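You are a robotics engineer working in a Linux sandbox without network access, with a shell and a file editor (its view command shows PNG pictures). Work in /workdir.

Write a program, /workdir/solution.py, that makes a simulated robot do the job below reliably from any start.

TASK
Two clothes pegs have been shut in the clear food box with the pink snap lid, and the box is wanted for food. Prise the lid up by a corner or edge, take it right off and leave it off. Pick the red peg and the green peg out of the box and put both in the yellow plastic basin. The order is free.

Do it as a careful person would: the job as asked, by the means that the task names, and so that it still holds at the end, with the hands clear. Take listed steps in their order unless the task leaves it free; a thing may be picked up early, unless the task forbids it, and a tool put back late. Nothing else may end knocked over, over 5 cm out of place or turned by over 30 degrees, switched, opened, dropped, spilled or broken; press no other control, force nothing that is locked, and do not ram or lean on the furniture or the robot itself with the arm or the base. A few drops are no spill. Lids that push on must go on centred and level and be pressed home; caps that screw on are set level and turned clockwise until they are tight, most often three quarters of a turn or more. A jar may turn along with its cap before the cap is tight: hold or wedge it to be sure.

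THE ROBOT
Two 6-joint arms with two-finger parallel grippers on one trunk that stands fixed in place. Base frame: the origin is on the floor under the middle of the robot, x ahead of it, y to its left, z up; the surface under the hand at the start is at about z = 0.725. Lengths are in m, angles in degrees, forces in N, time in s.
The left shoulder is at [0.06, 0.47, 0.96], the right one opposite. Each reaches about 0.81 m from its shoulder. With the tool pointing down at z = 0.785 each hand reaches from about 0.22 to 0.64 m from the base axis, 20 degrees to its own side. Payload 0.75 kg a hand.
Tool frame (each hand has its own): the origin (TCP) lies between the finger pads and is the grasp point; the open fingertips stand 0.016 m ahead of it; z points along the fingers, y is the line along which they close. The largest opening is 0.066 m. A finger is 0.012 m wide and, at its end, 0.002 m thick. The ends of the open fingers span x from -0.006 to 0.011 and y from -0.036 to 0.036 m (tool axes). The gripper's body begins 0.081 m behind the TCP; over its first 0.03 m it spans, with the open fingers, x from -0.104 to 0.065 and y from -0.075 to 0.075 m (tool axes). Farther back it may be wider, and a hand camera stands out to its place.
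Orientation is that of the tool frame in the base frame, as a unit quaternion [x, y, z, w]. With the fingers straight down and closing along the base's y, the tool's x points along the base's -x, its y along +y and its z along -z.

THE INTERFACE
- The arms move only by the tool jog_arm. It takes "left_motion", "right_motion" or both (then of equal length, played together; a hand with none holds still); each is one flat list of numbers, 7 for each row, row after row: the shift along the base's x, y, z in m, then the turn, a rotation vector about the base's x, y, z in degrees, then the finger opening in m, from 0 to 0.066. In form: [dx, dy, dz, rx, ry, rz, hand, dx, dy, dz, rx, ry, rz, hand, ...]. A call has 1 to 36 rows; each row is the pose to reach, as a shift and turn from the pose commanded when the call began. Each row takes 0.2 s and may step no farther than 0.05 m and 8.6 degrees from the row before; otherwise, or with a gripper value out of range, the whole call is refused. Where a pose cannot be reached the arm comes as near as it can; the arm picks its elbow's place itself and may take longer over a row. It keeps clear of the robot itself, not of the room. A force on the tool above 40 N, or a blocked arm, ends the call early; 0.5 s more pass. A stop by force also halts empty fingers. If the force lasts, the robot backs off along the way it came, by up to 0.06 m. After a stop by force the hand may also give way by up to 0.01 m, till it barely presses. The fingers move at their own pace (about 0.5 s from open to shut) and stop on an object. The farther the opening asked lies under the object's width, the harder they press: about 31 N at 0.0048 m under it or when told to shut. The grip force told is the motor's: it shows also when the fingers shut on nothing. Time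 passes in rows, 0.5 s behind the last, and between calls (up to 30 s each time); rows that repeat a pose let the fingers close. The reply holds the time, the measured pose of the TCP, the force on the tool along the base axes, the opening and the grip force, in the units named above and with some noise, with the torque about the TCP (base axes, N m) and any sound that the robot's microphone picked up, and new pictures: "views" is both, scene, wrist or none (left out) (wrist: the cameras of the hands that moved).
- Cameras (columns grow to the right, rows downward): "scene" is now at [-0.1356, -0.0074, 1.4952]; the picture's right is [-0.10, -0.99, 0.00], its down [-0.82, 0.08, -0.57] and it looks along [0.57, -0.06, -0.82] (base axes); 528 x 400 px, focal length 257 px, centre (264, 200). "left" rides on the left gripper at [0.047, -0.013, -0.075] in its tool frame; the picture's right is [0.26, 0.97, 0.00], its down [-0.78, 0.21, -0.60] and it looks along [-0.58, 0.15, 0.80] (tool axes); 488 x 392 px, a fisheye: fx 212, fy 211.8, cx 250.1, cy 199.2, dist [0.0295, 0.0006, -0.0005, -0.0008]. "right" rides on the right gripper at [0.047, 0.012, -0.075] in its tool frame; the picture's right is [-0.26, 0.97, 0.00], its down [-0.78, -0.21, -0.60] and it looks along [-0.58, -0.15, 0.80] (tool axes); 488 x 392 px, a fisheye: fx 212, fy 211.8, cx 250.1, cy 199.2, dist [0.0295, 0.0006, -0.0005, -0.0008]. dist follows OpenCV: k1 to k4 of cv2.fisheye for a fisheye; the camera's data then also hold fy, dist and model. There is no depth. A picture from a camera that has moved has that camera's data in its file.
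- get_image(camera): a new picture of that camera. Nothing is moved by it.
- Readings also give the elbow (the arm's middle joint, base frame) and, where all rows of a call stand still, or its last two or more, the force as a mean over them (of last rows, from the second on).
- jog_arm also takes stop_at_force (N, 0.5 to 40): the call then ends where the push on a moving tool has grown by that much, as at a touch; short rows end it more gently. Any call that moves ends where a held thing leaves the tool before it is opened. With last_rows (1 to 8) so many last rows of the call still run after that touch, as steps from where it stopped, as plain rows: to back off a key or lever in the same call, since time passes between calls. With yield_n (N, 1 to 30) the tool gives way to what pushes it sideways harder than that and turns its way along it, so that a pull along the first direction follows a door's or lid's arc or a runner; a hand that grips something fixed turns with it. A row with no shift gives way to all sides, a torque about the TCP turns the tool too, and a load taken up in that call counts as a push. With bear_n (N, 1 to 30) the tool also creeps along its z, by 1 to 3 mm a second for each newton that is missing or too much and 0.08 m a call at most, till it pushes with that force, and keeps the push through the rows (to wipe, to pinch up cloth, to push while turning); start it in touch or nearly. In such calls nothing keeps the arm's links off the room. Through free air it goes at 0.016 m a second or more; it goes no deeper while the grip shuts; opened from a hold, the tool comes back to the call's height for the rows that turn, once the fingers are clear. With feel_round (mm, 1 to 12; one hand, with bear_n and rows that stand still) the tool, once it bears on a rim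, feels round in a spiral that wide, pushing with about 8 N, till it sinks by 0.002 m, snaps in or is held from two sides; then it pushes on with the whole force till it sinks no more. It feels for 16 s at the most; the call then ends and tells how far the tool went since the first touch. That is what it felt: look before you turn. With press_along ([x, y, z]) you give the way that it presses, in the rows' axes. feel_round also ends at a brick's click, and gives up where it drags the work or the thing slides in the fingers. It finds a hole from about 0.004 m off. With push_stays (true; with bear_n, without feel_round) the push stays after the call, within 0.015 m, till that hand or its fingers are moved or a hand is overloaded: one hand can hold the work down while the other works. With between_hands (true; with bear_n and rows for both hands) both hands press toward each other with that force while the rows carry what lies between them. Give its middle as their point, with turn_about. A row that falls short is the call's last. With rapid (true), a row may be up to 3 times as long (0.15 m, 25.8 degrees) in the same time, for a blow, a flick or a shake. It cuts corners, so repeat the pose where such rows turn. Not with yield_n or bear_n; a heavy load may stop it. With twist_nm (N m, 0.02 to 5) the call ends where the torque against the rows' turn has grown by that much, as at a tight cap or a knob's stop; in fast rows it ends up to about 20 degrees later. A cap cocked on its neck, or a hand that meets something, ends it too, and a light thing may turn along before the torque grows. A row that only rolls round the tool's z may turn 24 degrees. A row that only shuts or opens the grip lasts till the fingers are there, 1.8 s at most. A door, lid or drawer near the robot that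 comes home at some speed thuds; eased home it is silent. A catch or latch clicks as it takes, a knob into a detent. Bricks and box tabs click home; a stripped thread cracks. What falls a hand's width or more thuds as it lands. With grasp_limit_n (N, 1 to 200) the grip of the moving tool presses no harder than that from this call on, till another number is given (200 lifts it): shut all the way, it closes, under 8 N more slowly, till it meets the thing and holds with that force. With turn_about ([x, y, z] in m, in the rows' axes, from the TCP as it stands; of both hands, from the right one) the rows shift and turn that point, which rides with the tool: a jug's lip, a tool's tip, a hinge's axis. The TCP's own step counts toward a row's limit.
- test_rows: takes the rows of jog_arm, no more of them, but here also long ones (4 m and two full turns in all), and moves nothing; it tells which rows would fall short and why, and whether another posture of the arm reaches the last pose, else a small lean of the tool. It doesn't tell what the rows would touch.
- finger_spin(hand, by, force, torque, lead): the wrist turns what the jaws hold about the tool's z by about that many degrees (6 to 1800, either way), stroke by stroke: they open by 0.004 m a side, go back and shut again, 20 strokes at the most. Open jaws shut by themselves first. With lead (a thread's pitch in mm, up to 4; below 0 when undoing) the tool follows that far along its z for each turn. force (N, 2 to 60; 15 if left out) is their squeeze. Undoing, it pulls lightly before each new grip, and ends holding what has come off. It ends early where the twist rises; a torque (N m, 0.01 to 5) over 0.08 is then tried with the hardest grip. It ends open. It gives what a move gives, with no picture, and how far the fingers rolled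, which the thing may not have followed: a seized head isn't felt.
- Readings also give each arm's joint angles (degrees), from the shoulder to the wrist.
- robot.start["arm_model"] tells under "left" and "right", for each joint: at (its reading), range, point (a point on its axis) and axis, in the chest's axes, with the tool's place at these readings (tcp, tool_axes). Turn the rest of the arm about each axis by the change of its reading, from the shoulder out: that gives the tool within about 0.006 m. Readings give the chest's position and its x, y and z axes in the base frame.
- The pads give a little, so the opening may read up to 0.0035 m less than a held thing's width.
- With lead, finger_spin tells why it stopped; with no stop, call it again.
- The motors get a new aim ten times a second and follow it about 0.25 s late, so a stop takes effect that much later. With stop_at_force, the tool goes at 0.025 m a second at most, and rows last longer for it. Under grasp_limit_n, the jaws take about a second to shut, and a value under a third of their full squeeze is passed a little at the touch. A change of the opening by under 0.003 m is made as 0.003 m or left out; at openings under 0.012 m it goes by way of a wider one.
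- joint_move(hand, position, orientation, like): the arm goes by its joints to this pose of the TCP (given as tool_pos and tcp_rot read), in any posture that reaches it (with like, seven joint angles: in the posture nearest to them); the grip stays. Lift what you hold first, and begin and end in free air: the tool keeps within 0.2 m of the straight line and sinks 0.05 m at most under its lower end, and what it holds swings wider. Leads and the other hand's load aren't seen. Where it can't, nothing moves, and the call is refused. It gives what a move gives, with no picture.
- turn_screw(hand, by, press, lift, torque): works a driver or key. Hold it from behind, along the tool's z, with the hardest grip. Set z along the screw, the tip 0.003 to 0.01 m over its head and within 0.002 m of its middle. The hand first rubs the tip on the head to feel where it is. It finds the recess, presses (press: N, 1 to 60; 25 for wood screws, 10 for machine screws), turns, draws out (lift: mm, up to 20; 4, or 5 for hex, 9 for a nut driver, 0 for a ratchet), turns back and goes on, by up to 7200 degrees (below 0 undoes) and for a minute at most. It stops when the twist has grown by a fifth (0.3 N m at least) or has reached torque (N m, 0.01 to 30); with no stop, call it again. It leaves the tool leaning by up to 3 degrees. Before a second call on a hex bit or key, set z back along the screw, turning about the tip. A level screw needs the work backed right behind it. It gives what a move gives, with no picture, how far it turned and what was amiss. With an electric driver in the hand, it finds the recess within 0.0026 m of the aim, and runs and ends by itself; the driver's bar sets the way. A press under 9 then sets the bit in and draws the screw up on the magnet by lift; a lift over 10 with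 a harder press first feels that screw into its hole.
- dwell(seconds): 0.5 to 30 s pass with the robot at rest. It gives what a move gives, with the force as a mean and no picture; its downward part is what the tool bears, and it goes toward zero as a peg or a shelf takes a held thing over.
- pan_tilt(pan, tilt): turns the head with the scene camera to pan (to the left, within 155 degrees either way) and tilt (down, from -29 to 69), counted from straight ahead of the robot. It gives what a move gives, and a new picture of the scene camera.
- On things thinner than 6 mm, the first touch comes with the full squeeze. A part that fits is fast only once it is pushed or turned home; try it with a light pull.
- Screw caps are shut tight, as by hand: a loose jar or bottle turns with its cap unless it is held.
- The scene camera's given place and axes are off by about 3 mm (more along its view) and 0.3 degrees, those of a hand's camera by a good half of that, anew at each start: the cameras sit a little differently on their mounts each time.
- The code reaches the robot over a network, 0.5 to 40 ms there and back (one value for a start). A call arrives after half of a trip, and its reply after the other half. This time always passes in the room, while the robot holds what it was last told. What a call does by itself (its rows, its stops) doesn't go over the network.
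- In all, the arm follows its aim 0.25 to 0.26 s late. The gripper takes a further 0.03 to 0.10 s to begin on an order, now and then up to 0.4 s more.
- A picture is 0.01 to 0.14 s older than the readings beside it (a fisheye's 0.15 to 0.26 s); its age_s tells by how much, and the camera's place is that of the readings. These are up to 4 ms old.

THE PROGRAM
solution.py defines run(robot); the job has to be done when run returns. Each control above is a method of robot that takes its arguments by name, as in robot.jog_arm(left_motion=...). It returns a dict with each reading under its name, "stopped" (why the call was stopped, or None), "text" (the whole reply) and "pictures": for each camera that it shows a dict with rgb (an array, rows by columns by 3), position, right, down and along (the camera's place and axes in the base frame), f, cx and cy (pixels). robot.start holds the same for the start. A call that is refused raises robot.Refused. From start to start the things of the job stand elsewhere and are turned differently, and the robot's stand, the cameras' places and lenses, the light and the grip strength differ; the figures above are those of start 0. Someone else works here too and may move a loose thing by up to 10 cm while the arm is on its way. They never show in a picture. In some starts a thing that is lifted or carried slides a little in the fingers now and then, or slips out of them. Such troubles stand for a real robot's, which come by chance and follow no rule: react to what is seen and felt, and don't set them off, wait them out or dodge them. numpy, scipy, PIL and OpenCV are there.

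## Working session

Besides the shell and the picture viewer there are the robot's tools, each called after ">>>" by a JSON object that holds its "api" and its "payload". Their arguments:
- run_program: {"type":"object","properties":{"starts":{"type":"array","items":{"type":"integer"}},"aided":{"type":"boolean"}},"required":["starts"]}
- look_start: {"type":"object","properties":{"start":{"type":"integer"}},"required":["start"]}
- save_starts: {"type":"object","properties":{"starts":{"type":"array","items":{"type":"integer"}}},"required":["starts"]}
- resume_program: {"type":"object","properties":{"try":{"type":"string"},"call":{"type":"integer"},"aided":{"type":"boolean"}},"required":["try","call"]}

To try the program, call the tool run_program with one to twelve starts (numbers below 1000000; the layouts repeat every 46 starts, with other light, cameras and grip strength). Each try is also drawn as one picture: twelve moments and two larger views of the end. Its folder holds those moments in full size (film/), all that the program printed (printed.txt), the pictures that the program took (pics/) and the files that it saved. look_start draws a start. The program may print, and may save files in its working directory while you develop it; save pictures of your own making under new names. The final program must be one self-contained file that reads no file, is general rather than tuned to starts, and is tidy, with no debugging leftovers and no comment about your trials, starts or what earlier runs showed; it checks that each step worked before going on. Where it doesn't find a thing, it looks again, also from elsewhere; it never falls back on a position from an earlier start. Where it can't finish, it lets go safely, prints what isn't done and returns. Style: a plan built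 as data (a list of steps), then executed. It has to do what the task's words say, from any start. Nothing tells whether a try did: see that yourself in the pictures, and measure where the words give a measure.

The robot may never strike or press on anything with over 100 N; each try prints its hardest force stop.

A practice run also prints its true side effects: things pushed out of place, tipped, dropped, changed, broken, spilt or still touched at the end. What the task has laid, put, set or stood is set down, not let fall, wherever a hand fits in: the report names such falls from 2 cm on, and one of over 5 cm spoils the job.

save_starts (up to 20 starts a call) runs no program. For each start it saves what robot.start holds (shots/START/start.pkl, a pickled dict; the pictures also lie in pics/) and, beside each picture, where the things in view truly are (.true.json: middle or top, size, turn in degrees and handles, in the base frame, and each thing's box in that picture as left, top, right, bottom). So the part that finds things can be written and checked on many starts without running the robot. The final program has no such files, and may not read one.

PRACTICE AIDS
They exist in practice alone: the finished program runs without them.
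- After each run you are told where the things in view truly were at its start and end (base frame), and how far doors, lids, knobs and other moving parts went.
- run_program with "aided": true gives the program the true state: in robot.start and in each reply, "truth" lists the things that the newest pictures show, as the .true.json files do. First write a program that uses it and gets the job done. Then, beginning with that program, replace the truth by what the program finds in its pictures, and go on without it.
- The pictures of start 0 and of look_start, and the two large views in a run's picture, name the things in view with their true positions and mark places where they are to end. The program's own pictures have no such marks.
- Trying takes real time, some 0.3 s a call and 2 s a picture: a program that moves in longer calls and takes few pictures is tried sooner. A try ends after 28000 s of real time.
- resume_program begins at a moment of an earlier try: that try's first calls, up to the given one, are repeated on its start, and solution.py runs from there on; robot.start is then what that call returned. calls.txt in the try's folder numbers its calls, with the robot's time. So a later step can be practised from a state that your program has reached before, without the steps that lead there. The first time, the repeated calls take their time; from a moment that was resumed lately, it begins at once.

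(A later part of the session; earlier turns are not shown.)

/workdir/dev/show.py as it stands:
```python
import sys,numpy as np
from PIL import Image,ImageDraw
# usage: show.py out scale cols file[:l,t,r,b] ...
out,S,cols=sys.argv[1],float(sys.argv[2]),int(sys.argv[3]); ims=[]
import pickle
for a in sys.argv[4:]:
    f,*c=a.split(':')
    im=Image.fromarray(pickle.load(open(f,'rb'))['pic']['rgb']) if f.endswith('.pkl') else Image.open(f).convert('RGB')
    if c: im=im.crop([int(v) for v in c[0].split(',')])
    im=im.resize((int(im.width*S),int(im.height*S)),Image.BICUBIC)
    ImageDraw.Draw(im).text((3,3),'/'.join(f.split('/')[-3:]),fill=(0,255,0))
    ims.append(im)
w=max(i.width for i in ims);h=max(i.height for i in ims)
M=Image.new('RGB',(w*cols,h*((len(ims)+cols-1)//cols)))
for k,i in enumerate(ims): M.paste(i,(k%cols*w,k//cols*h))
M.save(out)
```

View /workdir/dev/o.png

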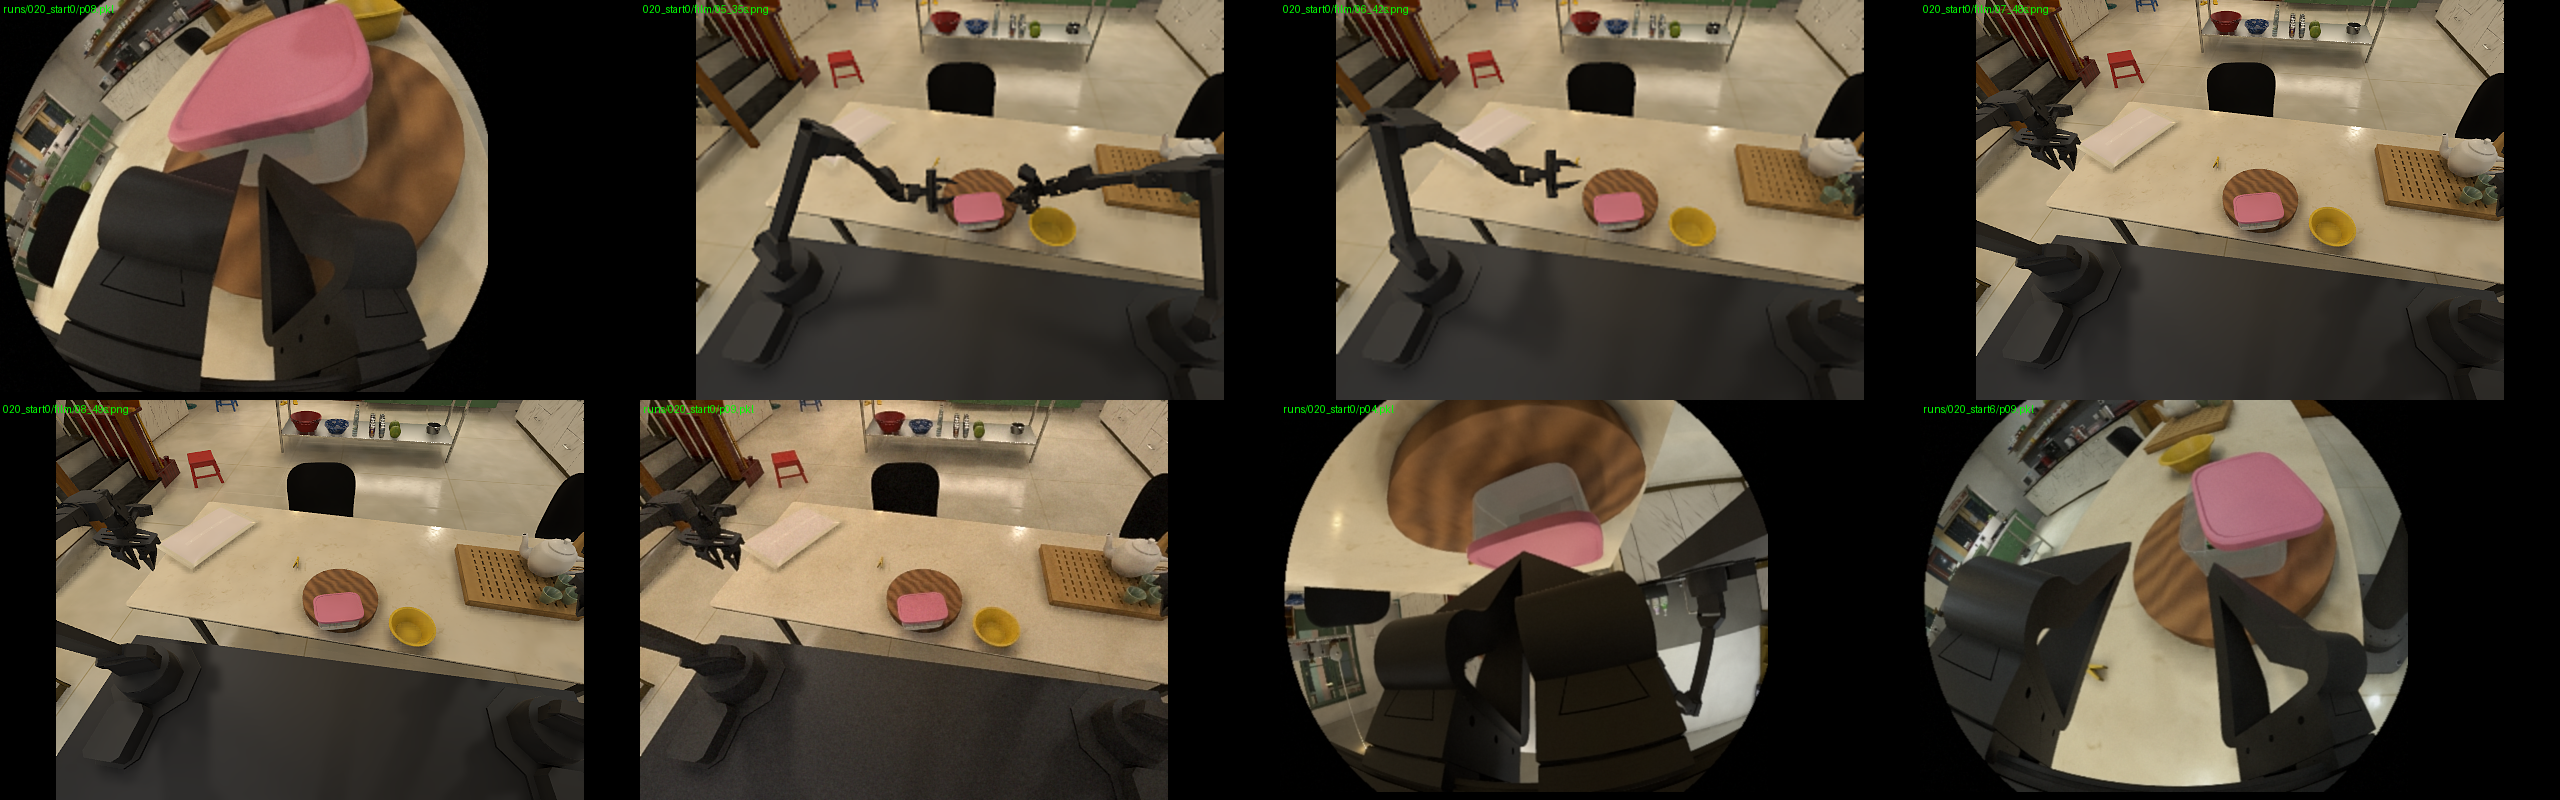

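View /workdir/dev/o2.png

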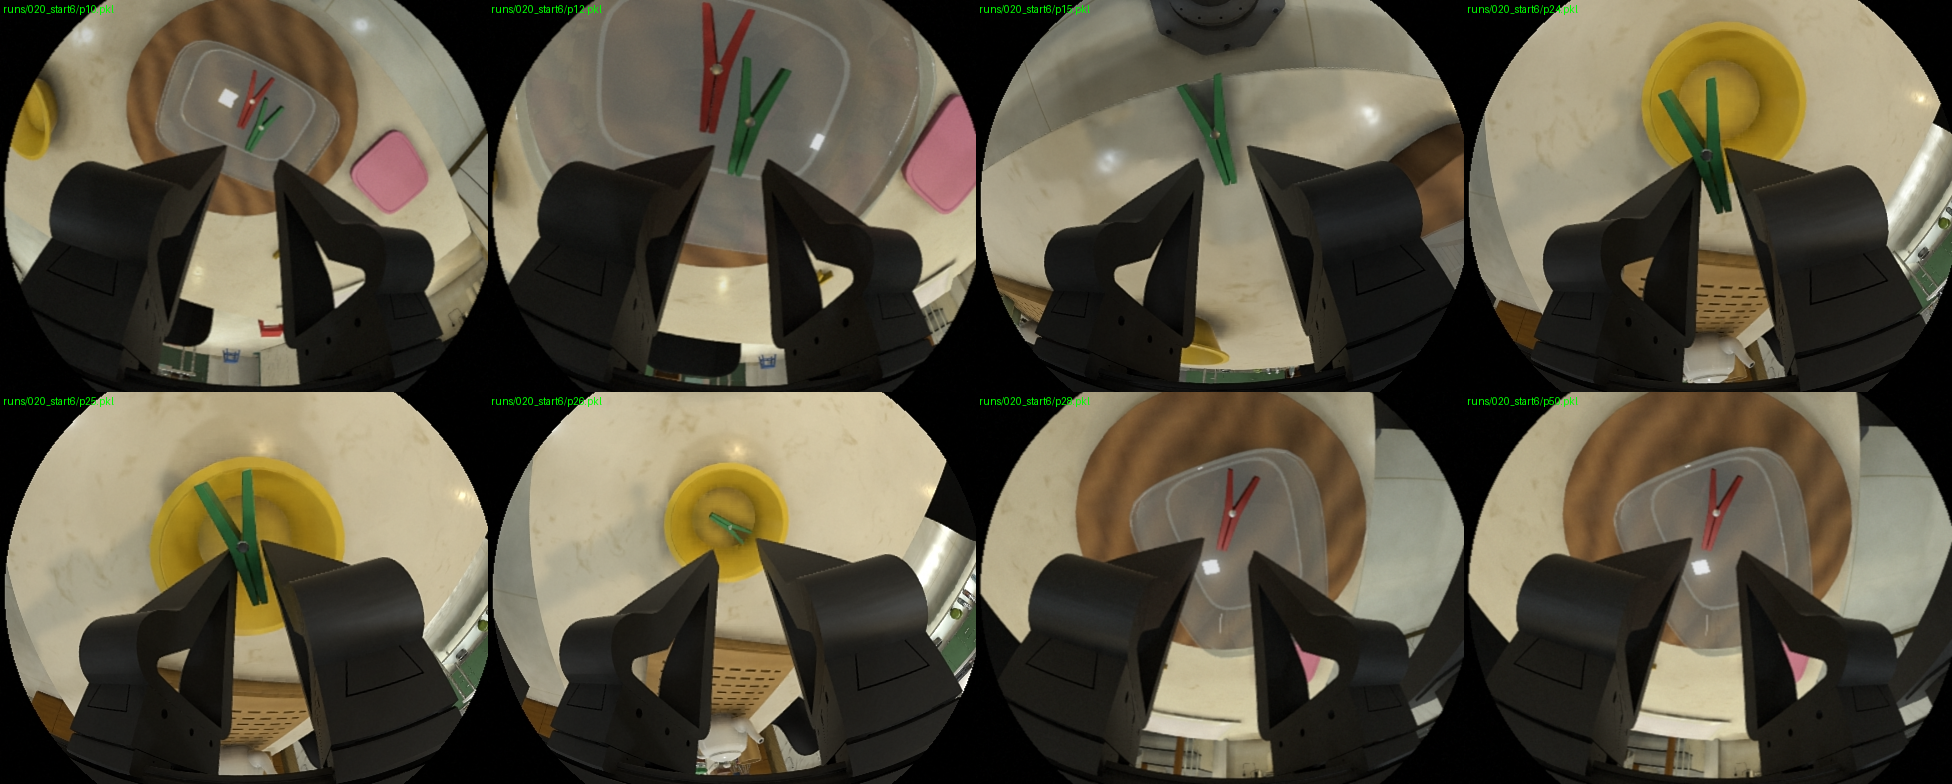

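```bash
cd /workdir; sed -n 20,32p runs/020_start0/calls.txt; cat > solution.py <<'E'
def run(robot):
    def show(tag,r):
        print(tag,r['clock'],[(t['name'],t['centre'],t.get('yaw')) for t in robot.get_image(camera='scene').get('truth') or [] if t['name'] in('food box','lid')],r['left_tool_pos'],r['left_wrist_force'],r['right_tool_pos'],r['right_wrist_force'])
    show('begin',robot.start)
    show('dwell',robot.dwell(seconds=2))
    for k in range(4):
        show('step',robot.jog_arm(left_motion=[-0.00225,-0.00525,0.00275,0,0,0,0.008],right_motion=[-0.00275,0.00575,0.0035,0,0,0,0]))
E
```

```text
20 22.5 s jog_arm
21 22.5 s get_image
22 24.3 s jog_arm
23 25.1 s jog_arm
24 26.0 s jog_arm
25 26.0 s get_image
26 27.1 s jog_arm
27 28.0 s jog_arm
28 28.0 s get_image
29 29.0 s jog_arm
30 29.9 s jog_arm
31 29.9 s get_image
32 31.4 s jog_arm
```

>>> {"api": "resume_program", "payload": {"try": "020_start0", "call": 31, "aided": true}}

```text
start 0: the program ran to its end; ended at 36 s after 11 calls; force stops 0; side effects: food box was pushed out of place; food box is still touched; picture: runs/021_start0/film.png
truly, at the start (base frame, m): food box middle [0.45, 0.02, 0.789], turned 90.0 degrees; plastic basin middle [0.364, -0.228, 0.751], turned -159.0 degrees; lid middle [0.45, 0.02, 0.816], turned 90.0 degrees; round chopping board middle [0.47, 0.02, 0.742], turned 90.0 degrees; clothes peg middle [0.651, 0.214, 0.73], turned 90.0 degrees; clothes peg jaw middle [0.651, 0.225, 0.73], turned to -0.0 degrees (shut 0.0, open 26.0)
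truly, at the end (base frame, m): food box middle [0.46, 0.021, 0.808], turned 89.0 degrees; plastic basin middle [0.364, -0.228, 0.751], turned -159.0 degrees; lid middle [0.473, 0.021, 0.832], turned 89.0 degrees; round chopping board middle [0.47, 0.02, 0.742], turned 90.0 degrees
truly, parts that move: clothes peg jaw turns from 0 (shut) to 26 (open) degrees: -0 at the start, -0 to -0 on the way, -0 at the end
begin 29.9 [('food box', [0.45, 0.021, 0.789], 90.0), ('lid', [0.45, 0.021, 0.816], 90.0)] [0.457, 0.116, 0.8027] [-8.1, 7.4, 8.4] [0.4501, -0.0681, 0.7971] [-5.7, -6.3, 4.7]
dwell 32.5 [('food box', [0.45, 0.021, 0.789], 90.0), ('lid', [0.45, 0.021, 0.816], 90.0)] [0.4575, 0.1159, 0.8027] [-7.0, 5.7, 7.3] [0.4503, -0.0682, 0.7969] [-3.9, -6.3, 3.4]
step 33.4 [('food box', [0.449, 0.021, 0.79], 90.0), ('lid', [0.449, 0.021, 0.818], 90.0)] [0.4579, 0.1153, 0.8013] [-4.3, 7.8, 5.1] [0.4486, -0.0675, 0.7952] [-6.6, -9.3, 3.8]
step 34.2 [('food box', [0.462, 0.02, 0.809], 89.0), ('lid', [0.476, 0.02, 0.833], 89.0)] [0.4561, 0.1122, 0.7995] [-3.5, 9.5, 1.4] [0.4465, -0.0654, 0.7944] [-8.4, -14.3, 1.7]
step 34.9 [('food box', [0.461, 0.021, 0.809], 89.0), ('lid', [0.475, 0.021, 0.833], 89.0)] [0.4573, 0.1132, 0.7977] [-0.5, 10.6, -3.1] [0.4466, -0.064, 0.794] [-8.0, -16.7, 0.6]
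step 35.6 [('food box', [0.46, 0.021, 0.808], 89.0), ('lid', [0.473, 0.021, 0.832], 89.0)] [0.4579, 0.1131, 0.796] [3.0, 13.2, -6.5] [0.4465, -0.0639, 0.7929] [-6.0, -19.8, -0.8]
```

```bash
cd /workdir; ls runs/021_start0/film runs/021_start0/pics; python3 dev/show.py dev/o.png 4 3 $(ls runs/021_start0/pics/*.png | sed 's/$/:200,150,360,260/'); grep -h "side eff\|out of place" -r runs/*/*.txt | head
```

```text
runs/021_start0/film:
00_0s.png
01_5s.png
02_11s.png
03_17s.png
04_22s.png
05_27s.png
06_32s.png
07_33s.png
08_34s.png
09_35s.png
10_36s.png
11_36s.png

runs/021_start0/pics:
037_left.json
037_left.png
038_scene.json
038_scene.png
040_scene.json
040_scene.png
042_scene.json
042_scene.png
044_scene.json
044_scene.png
046_scene.json
046_scene.png
048_scene.json
048_scene.png
```

View /workdir/dev/o.png

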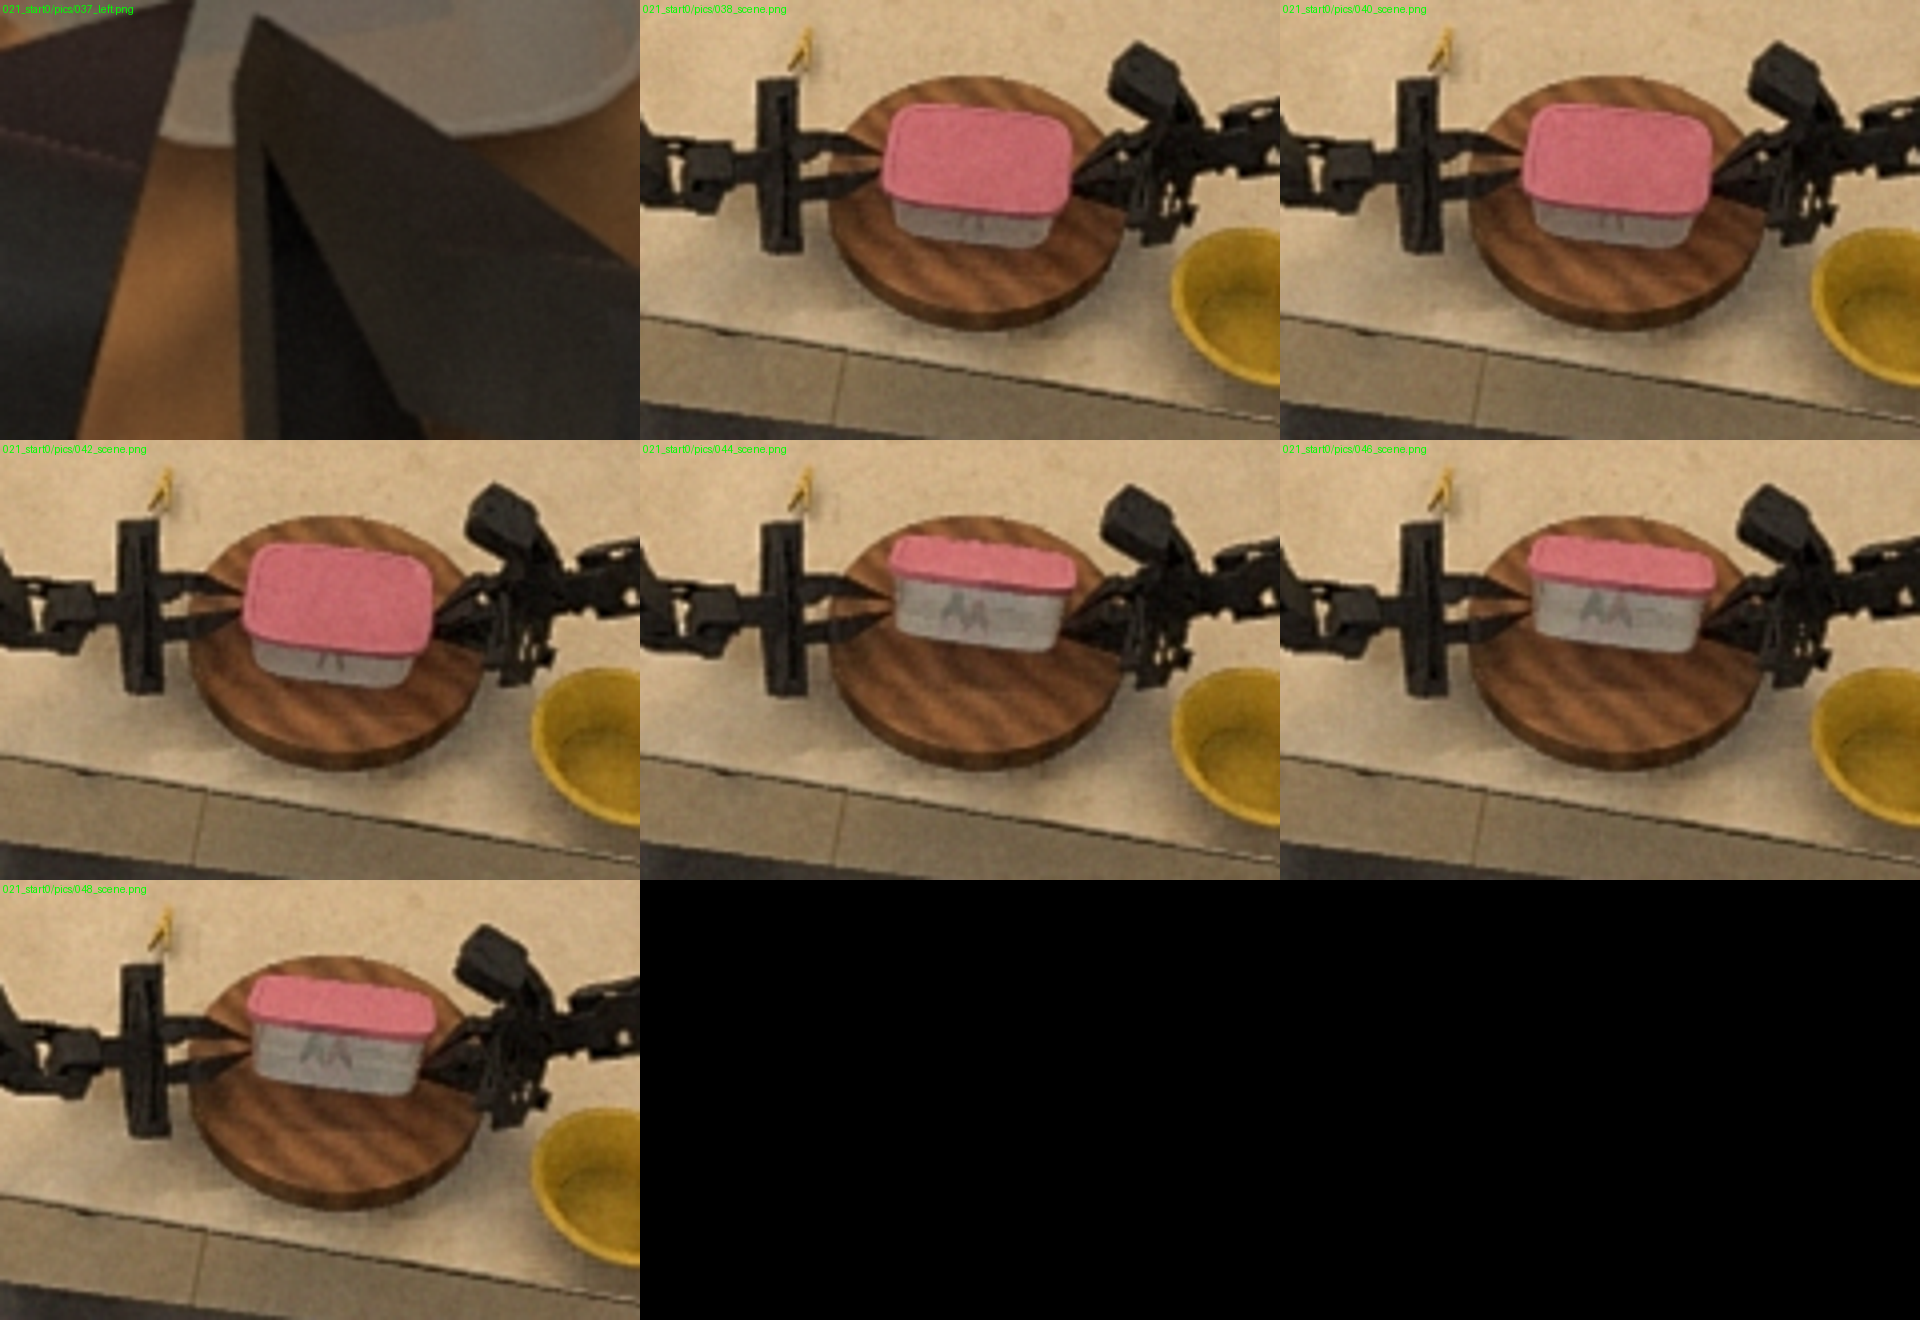

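View /workdir/runs/021_start0/film.png

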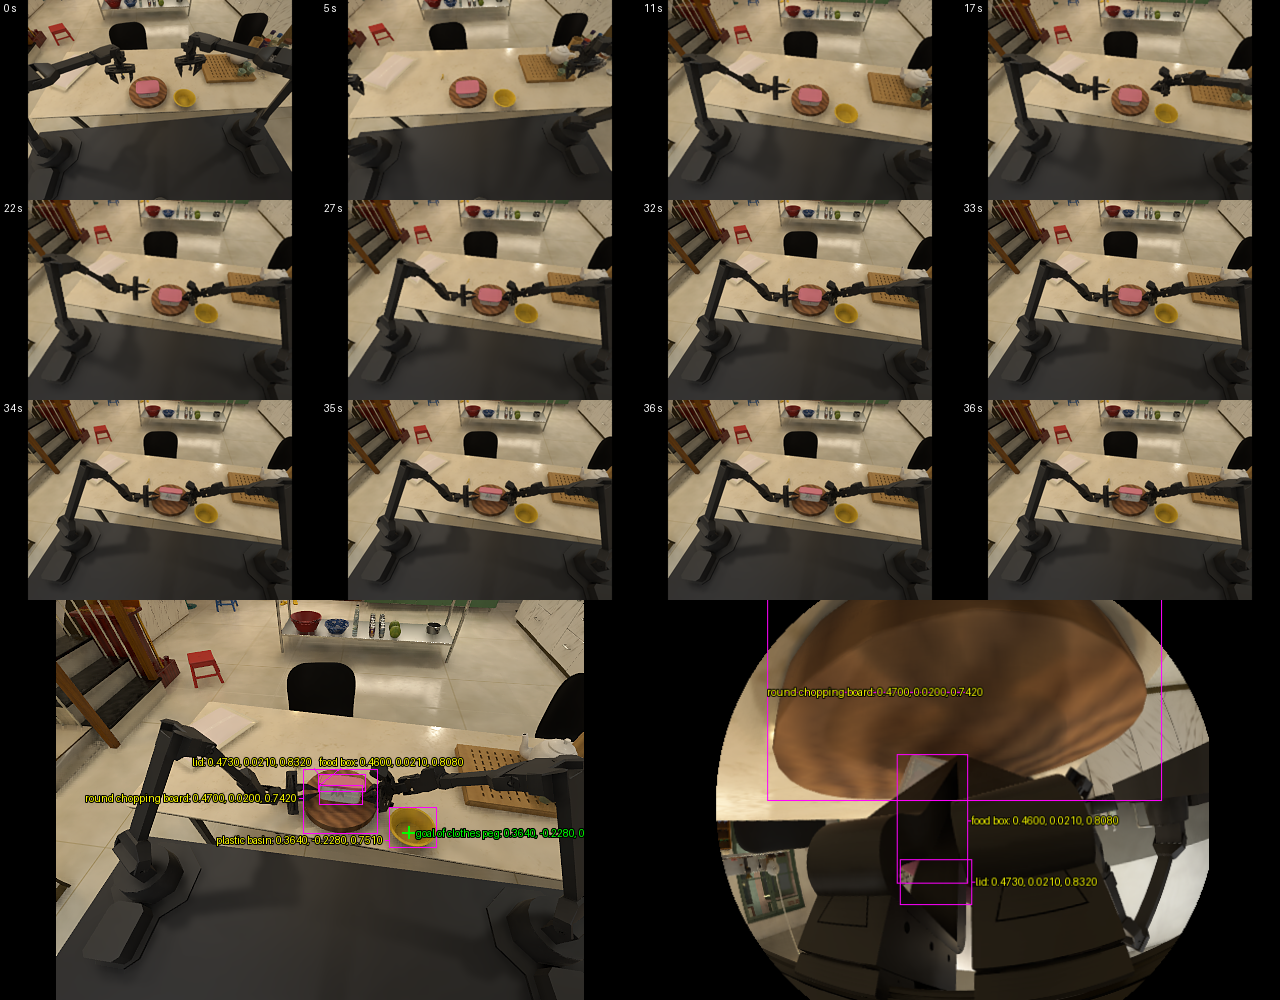

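```bash
cd /workdir; for f in e2 e3 e4 e5 e6 e7 e9 e10; do echo "#### $f"; cat dev/$f.py; done
```

```text
#### e2
def run(robot):
    b=Bot(robot)
    c=np.array([0.45,0.02,0.816])
    az=-45;Rg=aim(az,10,90);edge=np.array([-0.029,0.0525,0])-0.029*hd(az)
    jm(b,'left',c+edge-0.07*hd(az)+[0,0,0.07],Rg)
    b.go('left',grip=0.035,hold=2)
    cl,Rl=see(b,'left',c)
    def at(d,z): R=Rl@Rg; return cl+Rl@(edge+d*hd(az)+[0,0,z])-R@TIP,R
    reach(b,'left',*at(-0.03,0.03))
    cl,Rl=see(b,'left',cl,Rl)
    reach(b,'left',*at(-0.012,0.0))
    cl,Rl=see(b,'left',cl,Rl);b.shot('scene')
    reach(b,'left',*at(0.004,0.0),step=0.004)
    see(b,'left',cl,Rl)
    b.go('left',grip=0.0,hold=4)
    see(b,'left',cl,Rl)
    for k in range(4):
        b.by('left',[0,0,0.008],step=0.002)
        see(b,'left',cl,Rl)
    b.shot('scene')
#### e3
def run(robot):
    b=Bot(robot); b.grip['left']=0.0
    c=np.array([0.456,0.014,0.816])
    Rg=aim(47,75,0);spot=np.array([0.018,-0.052,0.005])
    jm(b,'right',c+spot+[-0.02,-0.02,0.09],Rg)
    cl,Rl=see(b,'right',c)
    reach(b,'right',cl+Rl@(spot+[0,0,0.01])-Rg@TIP,Rg,grip=0.0,n=1)
    b.go('right',hold=9,bear_n=30,press_along=[0,0,-1],push_stays=True)
    print(b.last['text'])
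    b.shot('right')
    for k in range(5):
        b.by('left',[0,0,0.008],step=0.002)
        print('      R',b.last['right_tool_pos'],b.last['right_wrist_force'])
        b.shot('left')
    b.shot('scene')
#### e4
def run(robot):
    b=Bot(robot)
    c=np.array([0.45,0.02,0.816])
    az=-45;Rg=aim(az,35,0)
    mid=np.array([-0.0275,0.0495,-0.03])
    jm(b,'left',c+mid-0.09*hd(az)+[0,0,0.10],Rg)
    cl,Rl=see(b,'left',c)
    def at(d,z): R=Rl@Rg; return cl+Rl@(mid+d*hd(az)+[0,0,z])-R@TIP,R
    reach(b,'left',*at(-0.06,0.045))
    cl,Rl=see(b,'left',cl,Rl)
    reach(b,'left',*at(-0.035,0.0))
    cl,Rl=see(b,'left',cl,Rl)
    reach(b,'left',*at(0.0,0.0),step=0.004)
    see(b,'left',cl,Rl)
    for g in(0.06,0.055,0.05,0.04):
        b.go('left',grip=g,hold=4)
        see(b,'left',cl,Rl)
    b.by('left',[0,0,0.03],step=0.004)
    see(b,'left',cl,Rl)
#### e5
def run(robot):
    b=Bot(robot)
    c=np.array([0.45,0.02,0.816])
    RL=aim(-82,22,180); RR=aim(62,40,0)
    tipL=np.array([0.0086,0,0.016]); tipR=np.array([-0.001,0,0.016])
    b.go('left',grip=0.014); b.go('right',grip=0.0)
    jm(b,'left',c+[0,0.12,0.05]-RL@tipL,RL)
    jm(b,'right',c+[-0.02,-0.12,0.09]-RR@tipR,RR)
    cl,Rl=see(b,'left',c)
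    cr,Rr=see(b,'right',c)
    reach(b,'right',cr+[0,-0.10,0.0]-RR@tipR,RR,n=1)
    reach(b,'right',cr+[-0.005,-0.083,-0.022]-RR@tipR,RR,n=2)
    reach(b,'left',cl+Rl@[0,0.10,0.005]-Rl@RL@tipL,Rl@RL,n=1)
    cl,Rl=see(b,'left',cl,Rl)
    reach(b,'left',cl+Rl@[0,0.09,-0.014]-Rl@RL@tipL,Rl@RL,n=1)
    cl,Rl=see(b,'left',cl,Rl)
    reach(b,'left',cl+Rl@[0,0.076,-0.014]-Rl@RL@tipL,Rl@RL,n=1,step=0.005)
    cl,Rl=see(b,'left',cl,Rl)
    b.shot('right'); b.shot('scene')
    print(b.last['left_joint angles'],b.last['right_joint angles'])
#### e6
def run(robot):
    b=Bot(robot); b.grip={'left':0.014,'right':0.0}
    tipL=np.array([0.0086,0,0.016])
    cl,Rl=see(b,'left',np.array([0.4617,0.02,0.8134]))
    p,R=b.pose('left'); pr,Rr=b.pose('right')
    reach(b,'left',p+[0,-0.002,0.013],R,n=3,step=0.005)
    cl,Rl=see(b,'left',cl,Rl)
    p0,_=b.pose('left')
    for k in range(7):
        el=p0-b.pose('left')[0]; el[1]=-0.006
        er=pr-b.pose('right')[0]; er[1]=0.002
        both(b,(b.cmd['left'][0]+el*[0.7,1,0.7],R),(b.cmd['right'][0]+er*[0.7,1,0.7],Rr),n=2,tag='push')
        if k%3==0: cl,Rl=see(b,'left',cl,Rl)
        if b.last['stopped'] or b.last['left_wrist_force'][1]>30: break
    cl,Rl=see(b,'left',cl,Rl)
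    b.shot('right')
    anchor=tipL+[0,0.008,0]
    for k in range(5):
        p,R=b.cmd['left']; R2=rot([0,-1,0],8)@R
        b.go('left',p+R@anchor-R2@anchor,R2,turn=4,tag='roll')
        if 'sound' in b.last['text'] or 'hear' in b.last['text']: print(b.last['text'])
        cl,Rl=see(b,'left',cl,Rl)
    b.shot('right'); b.shot('scene')
#### e7
def run(robot):
    b=Bot(robot); b.grip={'left':0.014,'right':0.0}
    cl,Rl=see(b,'left',np.array([0.473,0.0059,0.8258]),rot([1,0,0],12))
    b.by('left',[0,0,-0.022],step=0.025); cl,Rl=see(b,'left',cl,Rl)
    for t in(0.5,1,3):
        b.last=robot.dwell(seconds=t); brief(b,'left'); cl,Rl=see(b,'left',cl,Rl)
    b.by('left',[0,0,0.04],step=0.025); cl,Rl=see(b,'left',cl,Rl)
    for t in(0.5,1,3):
        b.last=robot.dwell(seconds=t); brief(b,'left'); cl,Rl=see(b,'left',cl,Rl)
    b.by('right',[0,0,0.04],step=0.025); cl,Rl=see(b,'left',cl,Rl)
    for t in(0.5,1,3):
        b.last=robot.dwell(seconds=t); brief(b,'right'); cl,Rl=see(b,'left',cl,Rl)
    b.shot('right')
#### e9
def run(robot):
    b=Bot(robot); b.grip={'left':0.008,'right':0.0}
    cl,Rl=see(b,'left',np.array([0.461,0.022,0.82]))
    H=3
    dl,Al=give(b,'left',np.array([0,-H,0])); dr,Ar=give(b,'right',np.array([0,H,0]))
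    for k in range(10):
        both(b,(b.cmd['left'][0]+dl,Al@b.cmd['left'][1]),(b.cmd['right'][0]+dr,Ar@b.cmd['right'][1]),n=1,tag='sq')
        cl,Rl=see(b,'left',cl,Rl); b.shot('right')
        if b.last['stopped'] or b.last.get('heard'): break
#### e10
def run(robot):
    b=Bot(robot); b.grip={'left':0.008,'right':0.0}
    cl,Rl=see(b,'left',np.array([0.461,0.022,0.82]))
    for g in(0.025,0.04,0.055):
        b.go('left',grip=g,hold=1,tag='open')
        cl,Rl=see(b,'left',cl,Rl); b.shot('right')
        if b.last['stopped'] or b.last.get('heard'): break
```

```bash
cd /workdir; for r in 013 014 015 016 017; do echo "#### $r"; tail -22 runs/${r}_start0/printed.txt | sed -E 's/ re \[[^]]*\]//; s/ T \[[^]]*\]//' | cut -c1-200; done
```

```text
#### 013
[31.9]  l [468.5 106.8 793.3] e [-2.7  1.4  2.7] F [0.6, 32.8, 5.2] 0.0125 0.2  
     lid [470.  11. 815.] [ 2.8 -2.1 -4.4] 0.17 tip [ -3.8  77.4 -24.7] y [-0.94 -0.33  0.03] lid [0.459, 0.009, 0.819] 84.0 2 box [0.459, 0.01, 0.791] 84.0 2
[35.5]  l [468.  106.  792.9] e [-3.2  0.6  2.3] F [1.0, 31.5, 5.3] 0.0125 0.0  
     lid [469.  11. 814.] [ 2.1 -1.8 -4.3] 0.18 tip [ -3.1  76.9 -23.1] y [-0.95 -0.32  0.03] lid [0.458, 0.009, 0.818] 84.0 1 box [0.458, 0.009, 0.79] 84.0 1
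[36.6]  l [465.9 105.3 813. ] e [ -5.3  -0.1 -17.6] F [17.6, 24.3, -12.0] 0.0125 0.0  
     lid [469.   9. 827.] [ 3.9 -2.7 -2.7] 0.18 tip [ -3.   77.2 -18.1] y [-0.95 -0.29  0.07] lid [0.457, 0.006, 0.824] 85.0 7 box [0.457, 0.01, 0.797] 85.0 7
[37.7]  l [466.3 105.  816.3] e [ -4.9  -0.4 -14.3] F [16.0, 22.7, -11.4] 0.0125 0.0  
     lid [468.   8. 823.] [ 8.6 -2.1 -3.4] 0.16 tip [ -2.1  78.  -17.3] y [-0.95 -0.3   0.08] lid [0.456, 0.006, 0.825] 85.0 8 box [0.457, 0.009, 0.798] 85.0 8
[39.3]  l [465.8 104.7 816.5] e [ -5.4  -0.7 -14.1] F [14.9, 24.2, -11.7] 0.0125 0.0  
     lid [467.   7. 823.] [ 8.8 -1.9 -3.4] 0.16 tip [ -2.2  78.  -17.3] y [-0.95 -0.3   0.07] lid [0.456, 0.005, 0.825] 85.0 8 box [0.456, 0.009, 0.798] 85.0 8
[43.0]  l [464.9 103.7 817. ] e [ -6.3  -1.7 -13.6] F [13.4, 23.0, -8.7] 0.0125 0.0  
     lid [467.   6. 823.] [ 9.7 -2.  -3.2] 0.16 tip [ -2.5  77.7 -18.6] y [-0.95 -0.29  0.08] lid [0.455, 0.005, 0.826] 85.0 9 box [0.456, 0.009, 0.799] 85.0 9
[44.0]  r [441.8 -85.1 828.7] e [ -5.5  -1.4 -11.1] F [7.5, -15.8, -5.6] 0.0 24.5  
     lid [464.   7. 832.] [ 2.5 -0.9 -3.8] 0.18 tip [ -1.7  77.3 -17.6] y [-0.95 -0.3   0.03] lid [0.454, 0.006, 0.838] 85.0 2 box [0.453, 0.005, 0.811] 85.0 2
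[45.1]  r [442.  -85.  830.7] e [-5.3 -1.3 -9.1] F [5.8, -18.1, -6.0] 0.0 23.7  
     lid [464.   8. 837.] [-1.9 -1.3 -3.5] 0.2 tip [ -2.3  77.4 -16.7] y [-0.95 -0.3   0.01] lid [0.453, 0.006, 0.839] 85.0 2 box [0.453, 0.005, 0.812] 85.0 2
[46.7]  r [442.2 -84.9 831.4] e [-5.1 -1.2 -8.4] F [6.0, -18.2, -6.3] 0.0 24.2  
     lid [464.   8. 837.] [-2.1 -1.2 -3.3] 0.22 tip [ -2.5  77.3 -16.6] y [-0.96 -0.29  0.01] lid [0.453, 0.006, 0.839] 86.0 3 box [0.453, 0.005, 0.812] 86.0 3
[50.3]  r [442.7 -85.  832.6] e [-4.6 -1.3 -7.2] F [5.2, -17.9, -4.7] 0.0 24.4  
     lid [464.   8. 837.] [-2.8 -1.  -2.8] 0.2 tip [ -2.6  77.6 -16.2] y [-0.96 -0.28  0.  ] lid [0.453, 0.006, 0.84] 86.0 3 box [0.453, 0.004, 0.812] 86.0 3
       food box [0.453, 0.004, 0.812] 86.0 3 [0.779, 0.846]
       lid [0.453, 0.006, 0.84] 86.0 3 [0.83, 0.85]
#### 014
     lid [461.  22. 820.] [-0.5 -2.2  1.5] 0.18 tip [  1.1  75.9 -18.2] y [-0.72 -0.15 -0.68] lid [0.451, 0.021, 0.816] 90.0 0 box [0.451, 0.021, 0.789] 90.0 0
       food box [0.451, 0.021, 0.789] 90.0 0 [0.76, 0.817]
       lid [0.451, 0.021, 0.816] 90.0 0 [0.811, 0.821]
[-0.016  -0.033   0.0169] [-0.0161  0.0371  0.0251]
[18.8] squeeze l [464.  114.8 798.1] e [0. 0. 0.] F [1.5, 0.9, -0.8] 0.0072 0.0 STOP stopped in row 8 (left hand): the force on the tool passed its limit at 40 N (the readings are from after the stop)
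[18.8] squeeze r [460.1 -69.9 819.7] e [0. 0. 0.] F [5.9, 1.5, 0.0] 0.0 24.3 STOP stopped in row 8 (left hand): the force on the tool passed its limit at 40 N (the readings are from after the stop); t
     lid [493.   9. 852.] [  9.1 -12.5  10.4] 4.34 tip [-22.8  83.1 -59.9] y [-0.85 -0.14 -0.51] lid [0.459, 0.022, 0.84] 92.0 11 box [0.459, 0.02, 0.793] 92.0 4
[20.3] open l [464.8 115.3 799.1] e [0.8 0.5 1. ] F [-0.5, 0.5, 1.2] 0.0396 0.1  
clock: 20.3
left_tool_pos: [0.4648, 0.1153, 0.7991]
left_tcp_rot: [-0.469, 0.633, -0.611, -0.074]
left_wrist_force: [-0.5, 0.5, 1.2]
left_mean force: [0.32, 0.14, 0.98]
left_torque: [0.32, 0.24, 0.13]
left_opening: 0.0396
left_grasp_force: 0.1
left_joint angles: [31.0, 45.4, 0.0, 114.1, 146.0, 58.5,
     lid [467.  25. 831.] [ 1.9 -2.1  4.5] 0.25 tip [  5.4  71.5 -32.3] y [-0.72 -0.15 -0.67] lid [0.457, 0.023, 0.827] 93.0 2 box [0.457, 0.02, 0.792] 93.0 3
       food box [0.457, 0.02, 0.792] 93.0 3 [0.759, 0.825]
       lid [0.457, 0.023, 0.827] 93.0 2 [0.819, 0.835]
       food box [0.457, 0.02, 0.792] 93.0 3 [0.759, 0.825]
       lid [0.457, 0.023, 0.827] 93.0 2 [0.819, 0.835]
#### 015
       food box [0.458, 0.02, 0.791] 92.0 2 [0.76, 0.822]
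       lid [0.458, 0.021, 0.818] 92.0 2 [0.811, 0.825]
[23.2] sq l [462.3 114.1 798.2] e [ 14.4  23.3 -13.1] F [-8.8, 29.4, 5.5] 0.007 0.0  
[23.2] sq r [460.4 -72.4 817.1] e [ 20.8 -27.4 -12.6] F [-5.5, -28.9, 5.7] 0.0 24.5  
     lid [469.  23. 823.] [-3.2 -2.   4. ] 0.2 tip [  0.8  74.7 -18.4] y [-0.72 -0.1  -0.68] lid [0.459, 0.021, 0.819] 92.0 2 box [0.459, 0.02, 0.791] 92.0 3
       food box [0.459, 0.02, 0.791] 92.0 2 [0.759, 0.823]
       lid [0.459, 0.021, 0.819] 92.0 2 [0.811, 0.827]
[24.0] sq l [463.  114.2 798.5] e [ 16.7  27.  -14.6] F [-14.6, 34.0, 9.3] 0.007 0.1  
[24.0] sq r [461.9 -72.3 818.6] e [ 23.8 -31.4 -13.7] F [-6.4, -33.6, 10.2] 0.0 24.4  
     lid [469.  22. 823.] [-3.2 -2.2  4.1] 0.21 tip [  1.4  75.1 -18.2] y [-0.72 -0.1  -0.68] lid [0.46, 0.021, 0.82] 93.0 3 box [0.46, 0.02, 0.792] 93.0 3
       food box [0.46, 0.02, 0.792] 93.0 3 [0.759, 0.825]
       lid [0.46, 0.021, 0.82] 93.0 3 [0.811, 0.829]
[25.0] sq l [463.4 114.2 798.4] e [ 18.6  30.6 -16.4] F [-10.4, 35.4, 5.8] 0.007 0.1  
[25.0] sq r [463.5 -72.  819.9] e [ 27.  -35.1 -15.1] F [-4.6, -34.6, 7.8] 0.0 24.4  
     lid [470.  23. 824.] [-4.  -2.2  4.8] 0.21 tip [  1.4  75.  -18.1] y [-0.73 -0.08 -0.68] lid [0.461, 0.022, 0.82] 94.0 4 box [0.461, 0.02, 0.793] 94.0 4
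       food box [0.461, 0.02, 0.793] 94.0 4 [0.759, 0.826]
       lid [0.461, 0.021, 0.82] 94.0 4 [0.81, 0.83]
[26.1] sq l [464.3 113.7 797.7] e [0. 0. 0.] F [-1.7, 1.7, -1.4] 0.0072 0.0 STOP stopped in row 1 (left hand): the force on the tool passed its limit at 40 N (the readings are from after the stop); th
[26.1] sq r [467.  -72.9 822. ] e [0. 0. 0.] F [2.3, 0.6, 0.3] 0.0 24.9 STOP stopped in row 1 (left hand): the force on the tool passed its limit at 40 N (the readings are from after the stop); the co
     lid [473.  23. 824.] [-4.8 -2.1  5.8] 0.23 tip [  1.2  75.1 -18.1] y [-0.73 -0.06 -0.68] lid [0.463, 0.021, 0.821] 94.0 4 box [0.463, 0.019, 0.793] 94.0 4
       food box [0.463, 0.019, 0.793] 94.0 4 [0.759, 0.828]
       lid [0.463, 0.021, 0.821] 94.0 4 [0.81, 0.832]
#### 016
     lid [465.  22. 821.] [-1.2 -2.1  2.1] 0.18 tip [  1.   75.3 -18.3] y [-0.72 -0.15 -0.68] lid [0.455, 0.02, 0.817] 91.0 1 box [0.455, 0.02, 0.79] 91.0 1
[22.8] open l [465.3 115.1 801.6] e [4.  0.6 2.9] F [-11.1, 25.9, 9.9] 0.0233 0.0  
     lid [466.  21. 821.] [-1.5 -2.1  3.1] 0.18 tip [  6.1  76.2 -15.1] y [-0.72 -0.14 -0.68] lid [0.456, 0.02, 0.817] 92.0 1 box [0.456, 0.019, 0.79] 92.0 1
       food box [0.456, 0.019, 0.79] 92.0 1 [0.76, 0.82]
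       lid [0.456, 0.02, 0.817] 92.0 1 [0.811, 0.824]
[24.0] open l [462.5 112.8 799.6] e [ 1.2 -1.7  0.9] F [-6.2, 21.0, 6.6] 0.0396 0.1  {'heard': 'pop'}
     lid [501.  25. 850.] [ 4.7 -5.2 63.9] 0.42 tip [ 41.5  62.2 -55. ] y [-0.54  0.52 -0.66] lid [0.454, 0.019, 0.837] 93.0 12 box [0.455, 0.018, 0.791] 93.0 2
       food box [0.455, 0.018, 0.791] 93.0 2 [0.759, 0.823]
       lid [0.455, 0.019, 0.837] 93.0 12 [0.815, 0.859]
#### 017
     lid [461.  22. 820.] [-0.5 -2.1  1.4] 0.2 tip [  0.8  75.7 -18.5] y [-0.72 -0.15 -0.67] lid [0.451, 0.021, 0.816] 90.0 0 box [0.451, 0.021, 0.789] 90.0 0
[17.7]  r [451.3 -73.9 803.3] e [1.3 2.1 3.9] F [0.0, 2.3, 5.0] 0.0 24.4  
[18.4] fix r [450.3 -74.9 799.5] e [1.6 3.2 4. ] F [2.4, 4.7, 5.5] 0.0 24.4  
[19.1]  r [446.2 -72.3 795.1] e [-2.2 -2.1 -0.3] F [-9.7, -10.9, 7.2] 0.0 24.5  
[19.8] fix r [451.7 -69.7 796.3] e [-0.5 -4.8 -3.4] F [-12.0, -13.6, 8.0] 0.0 24.2  
     lid [464.  22. 820.] [-0.8 -2.   3.4] 0.24 tip [  0.4  75.1 -19. ] y [-0.72 -0.12 -0.68] lid [0.455, 0.021, 0.817] 93.0 0 box [0.455, 0.02, 0.789] 93.0 0
[20.9] sq l [460.7 115.9 798. ] e [ 4.7  6.  -3.8] F [-4.3, 11.8, 8.0] 0.007 0.0  
[20.9] sq r [454.3 -67.8 798.4] e [ 4.6 -9.8 -5.9] F [-12.6, -19.1, 8.2] 0.0 24.1  
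     lid [467.  24. 821.] [-1.6 -2.1  3.8] 0.21 tip [  0.4  75.1 -19. ] y [-0.72 -0.12 -0.68] lid [0.457, 0.022, 0.818] 92.0 1 box [0.457, 0.021, 0.79] 92.0 1
[22.1] open l [462.1 116.5 798.7] e [ 6.1  6.6 -3.1] F [-6.1, 12.9, 8.6] 0.0386 0.1  {'heard': 'pop'}
     lid [468.  24. 825.] [-2.7 -2.7  5.1] 0.18 tip [  2.2  75.4 -21.1] y [-0.73 -0.09 -0.68] lid [0.458, 0.023, 0.822] 94.0 2 box [0.458, 0.022, 0.792] 95.0 3
       food box [0.458, 0.022, 0.792] 95.0 3 [0.759, 0.825]
       lid [0.458, 0.023, 0.822] 94.0 2 [0.814, 0.83]
```

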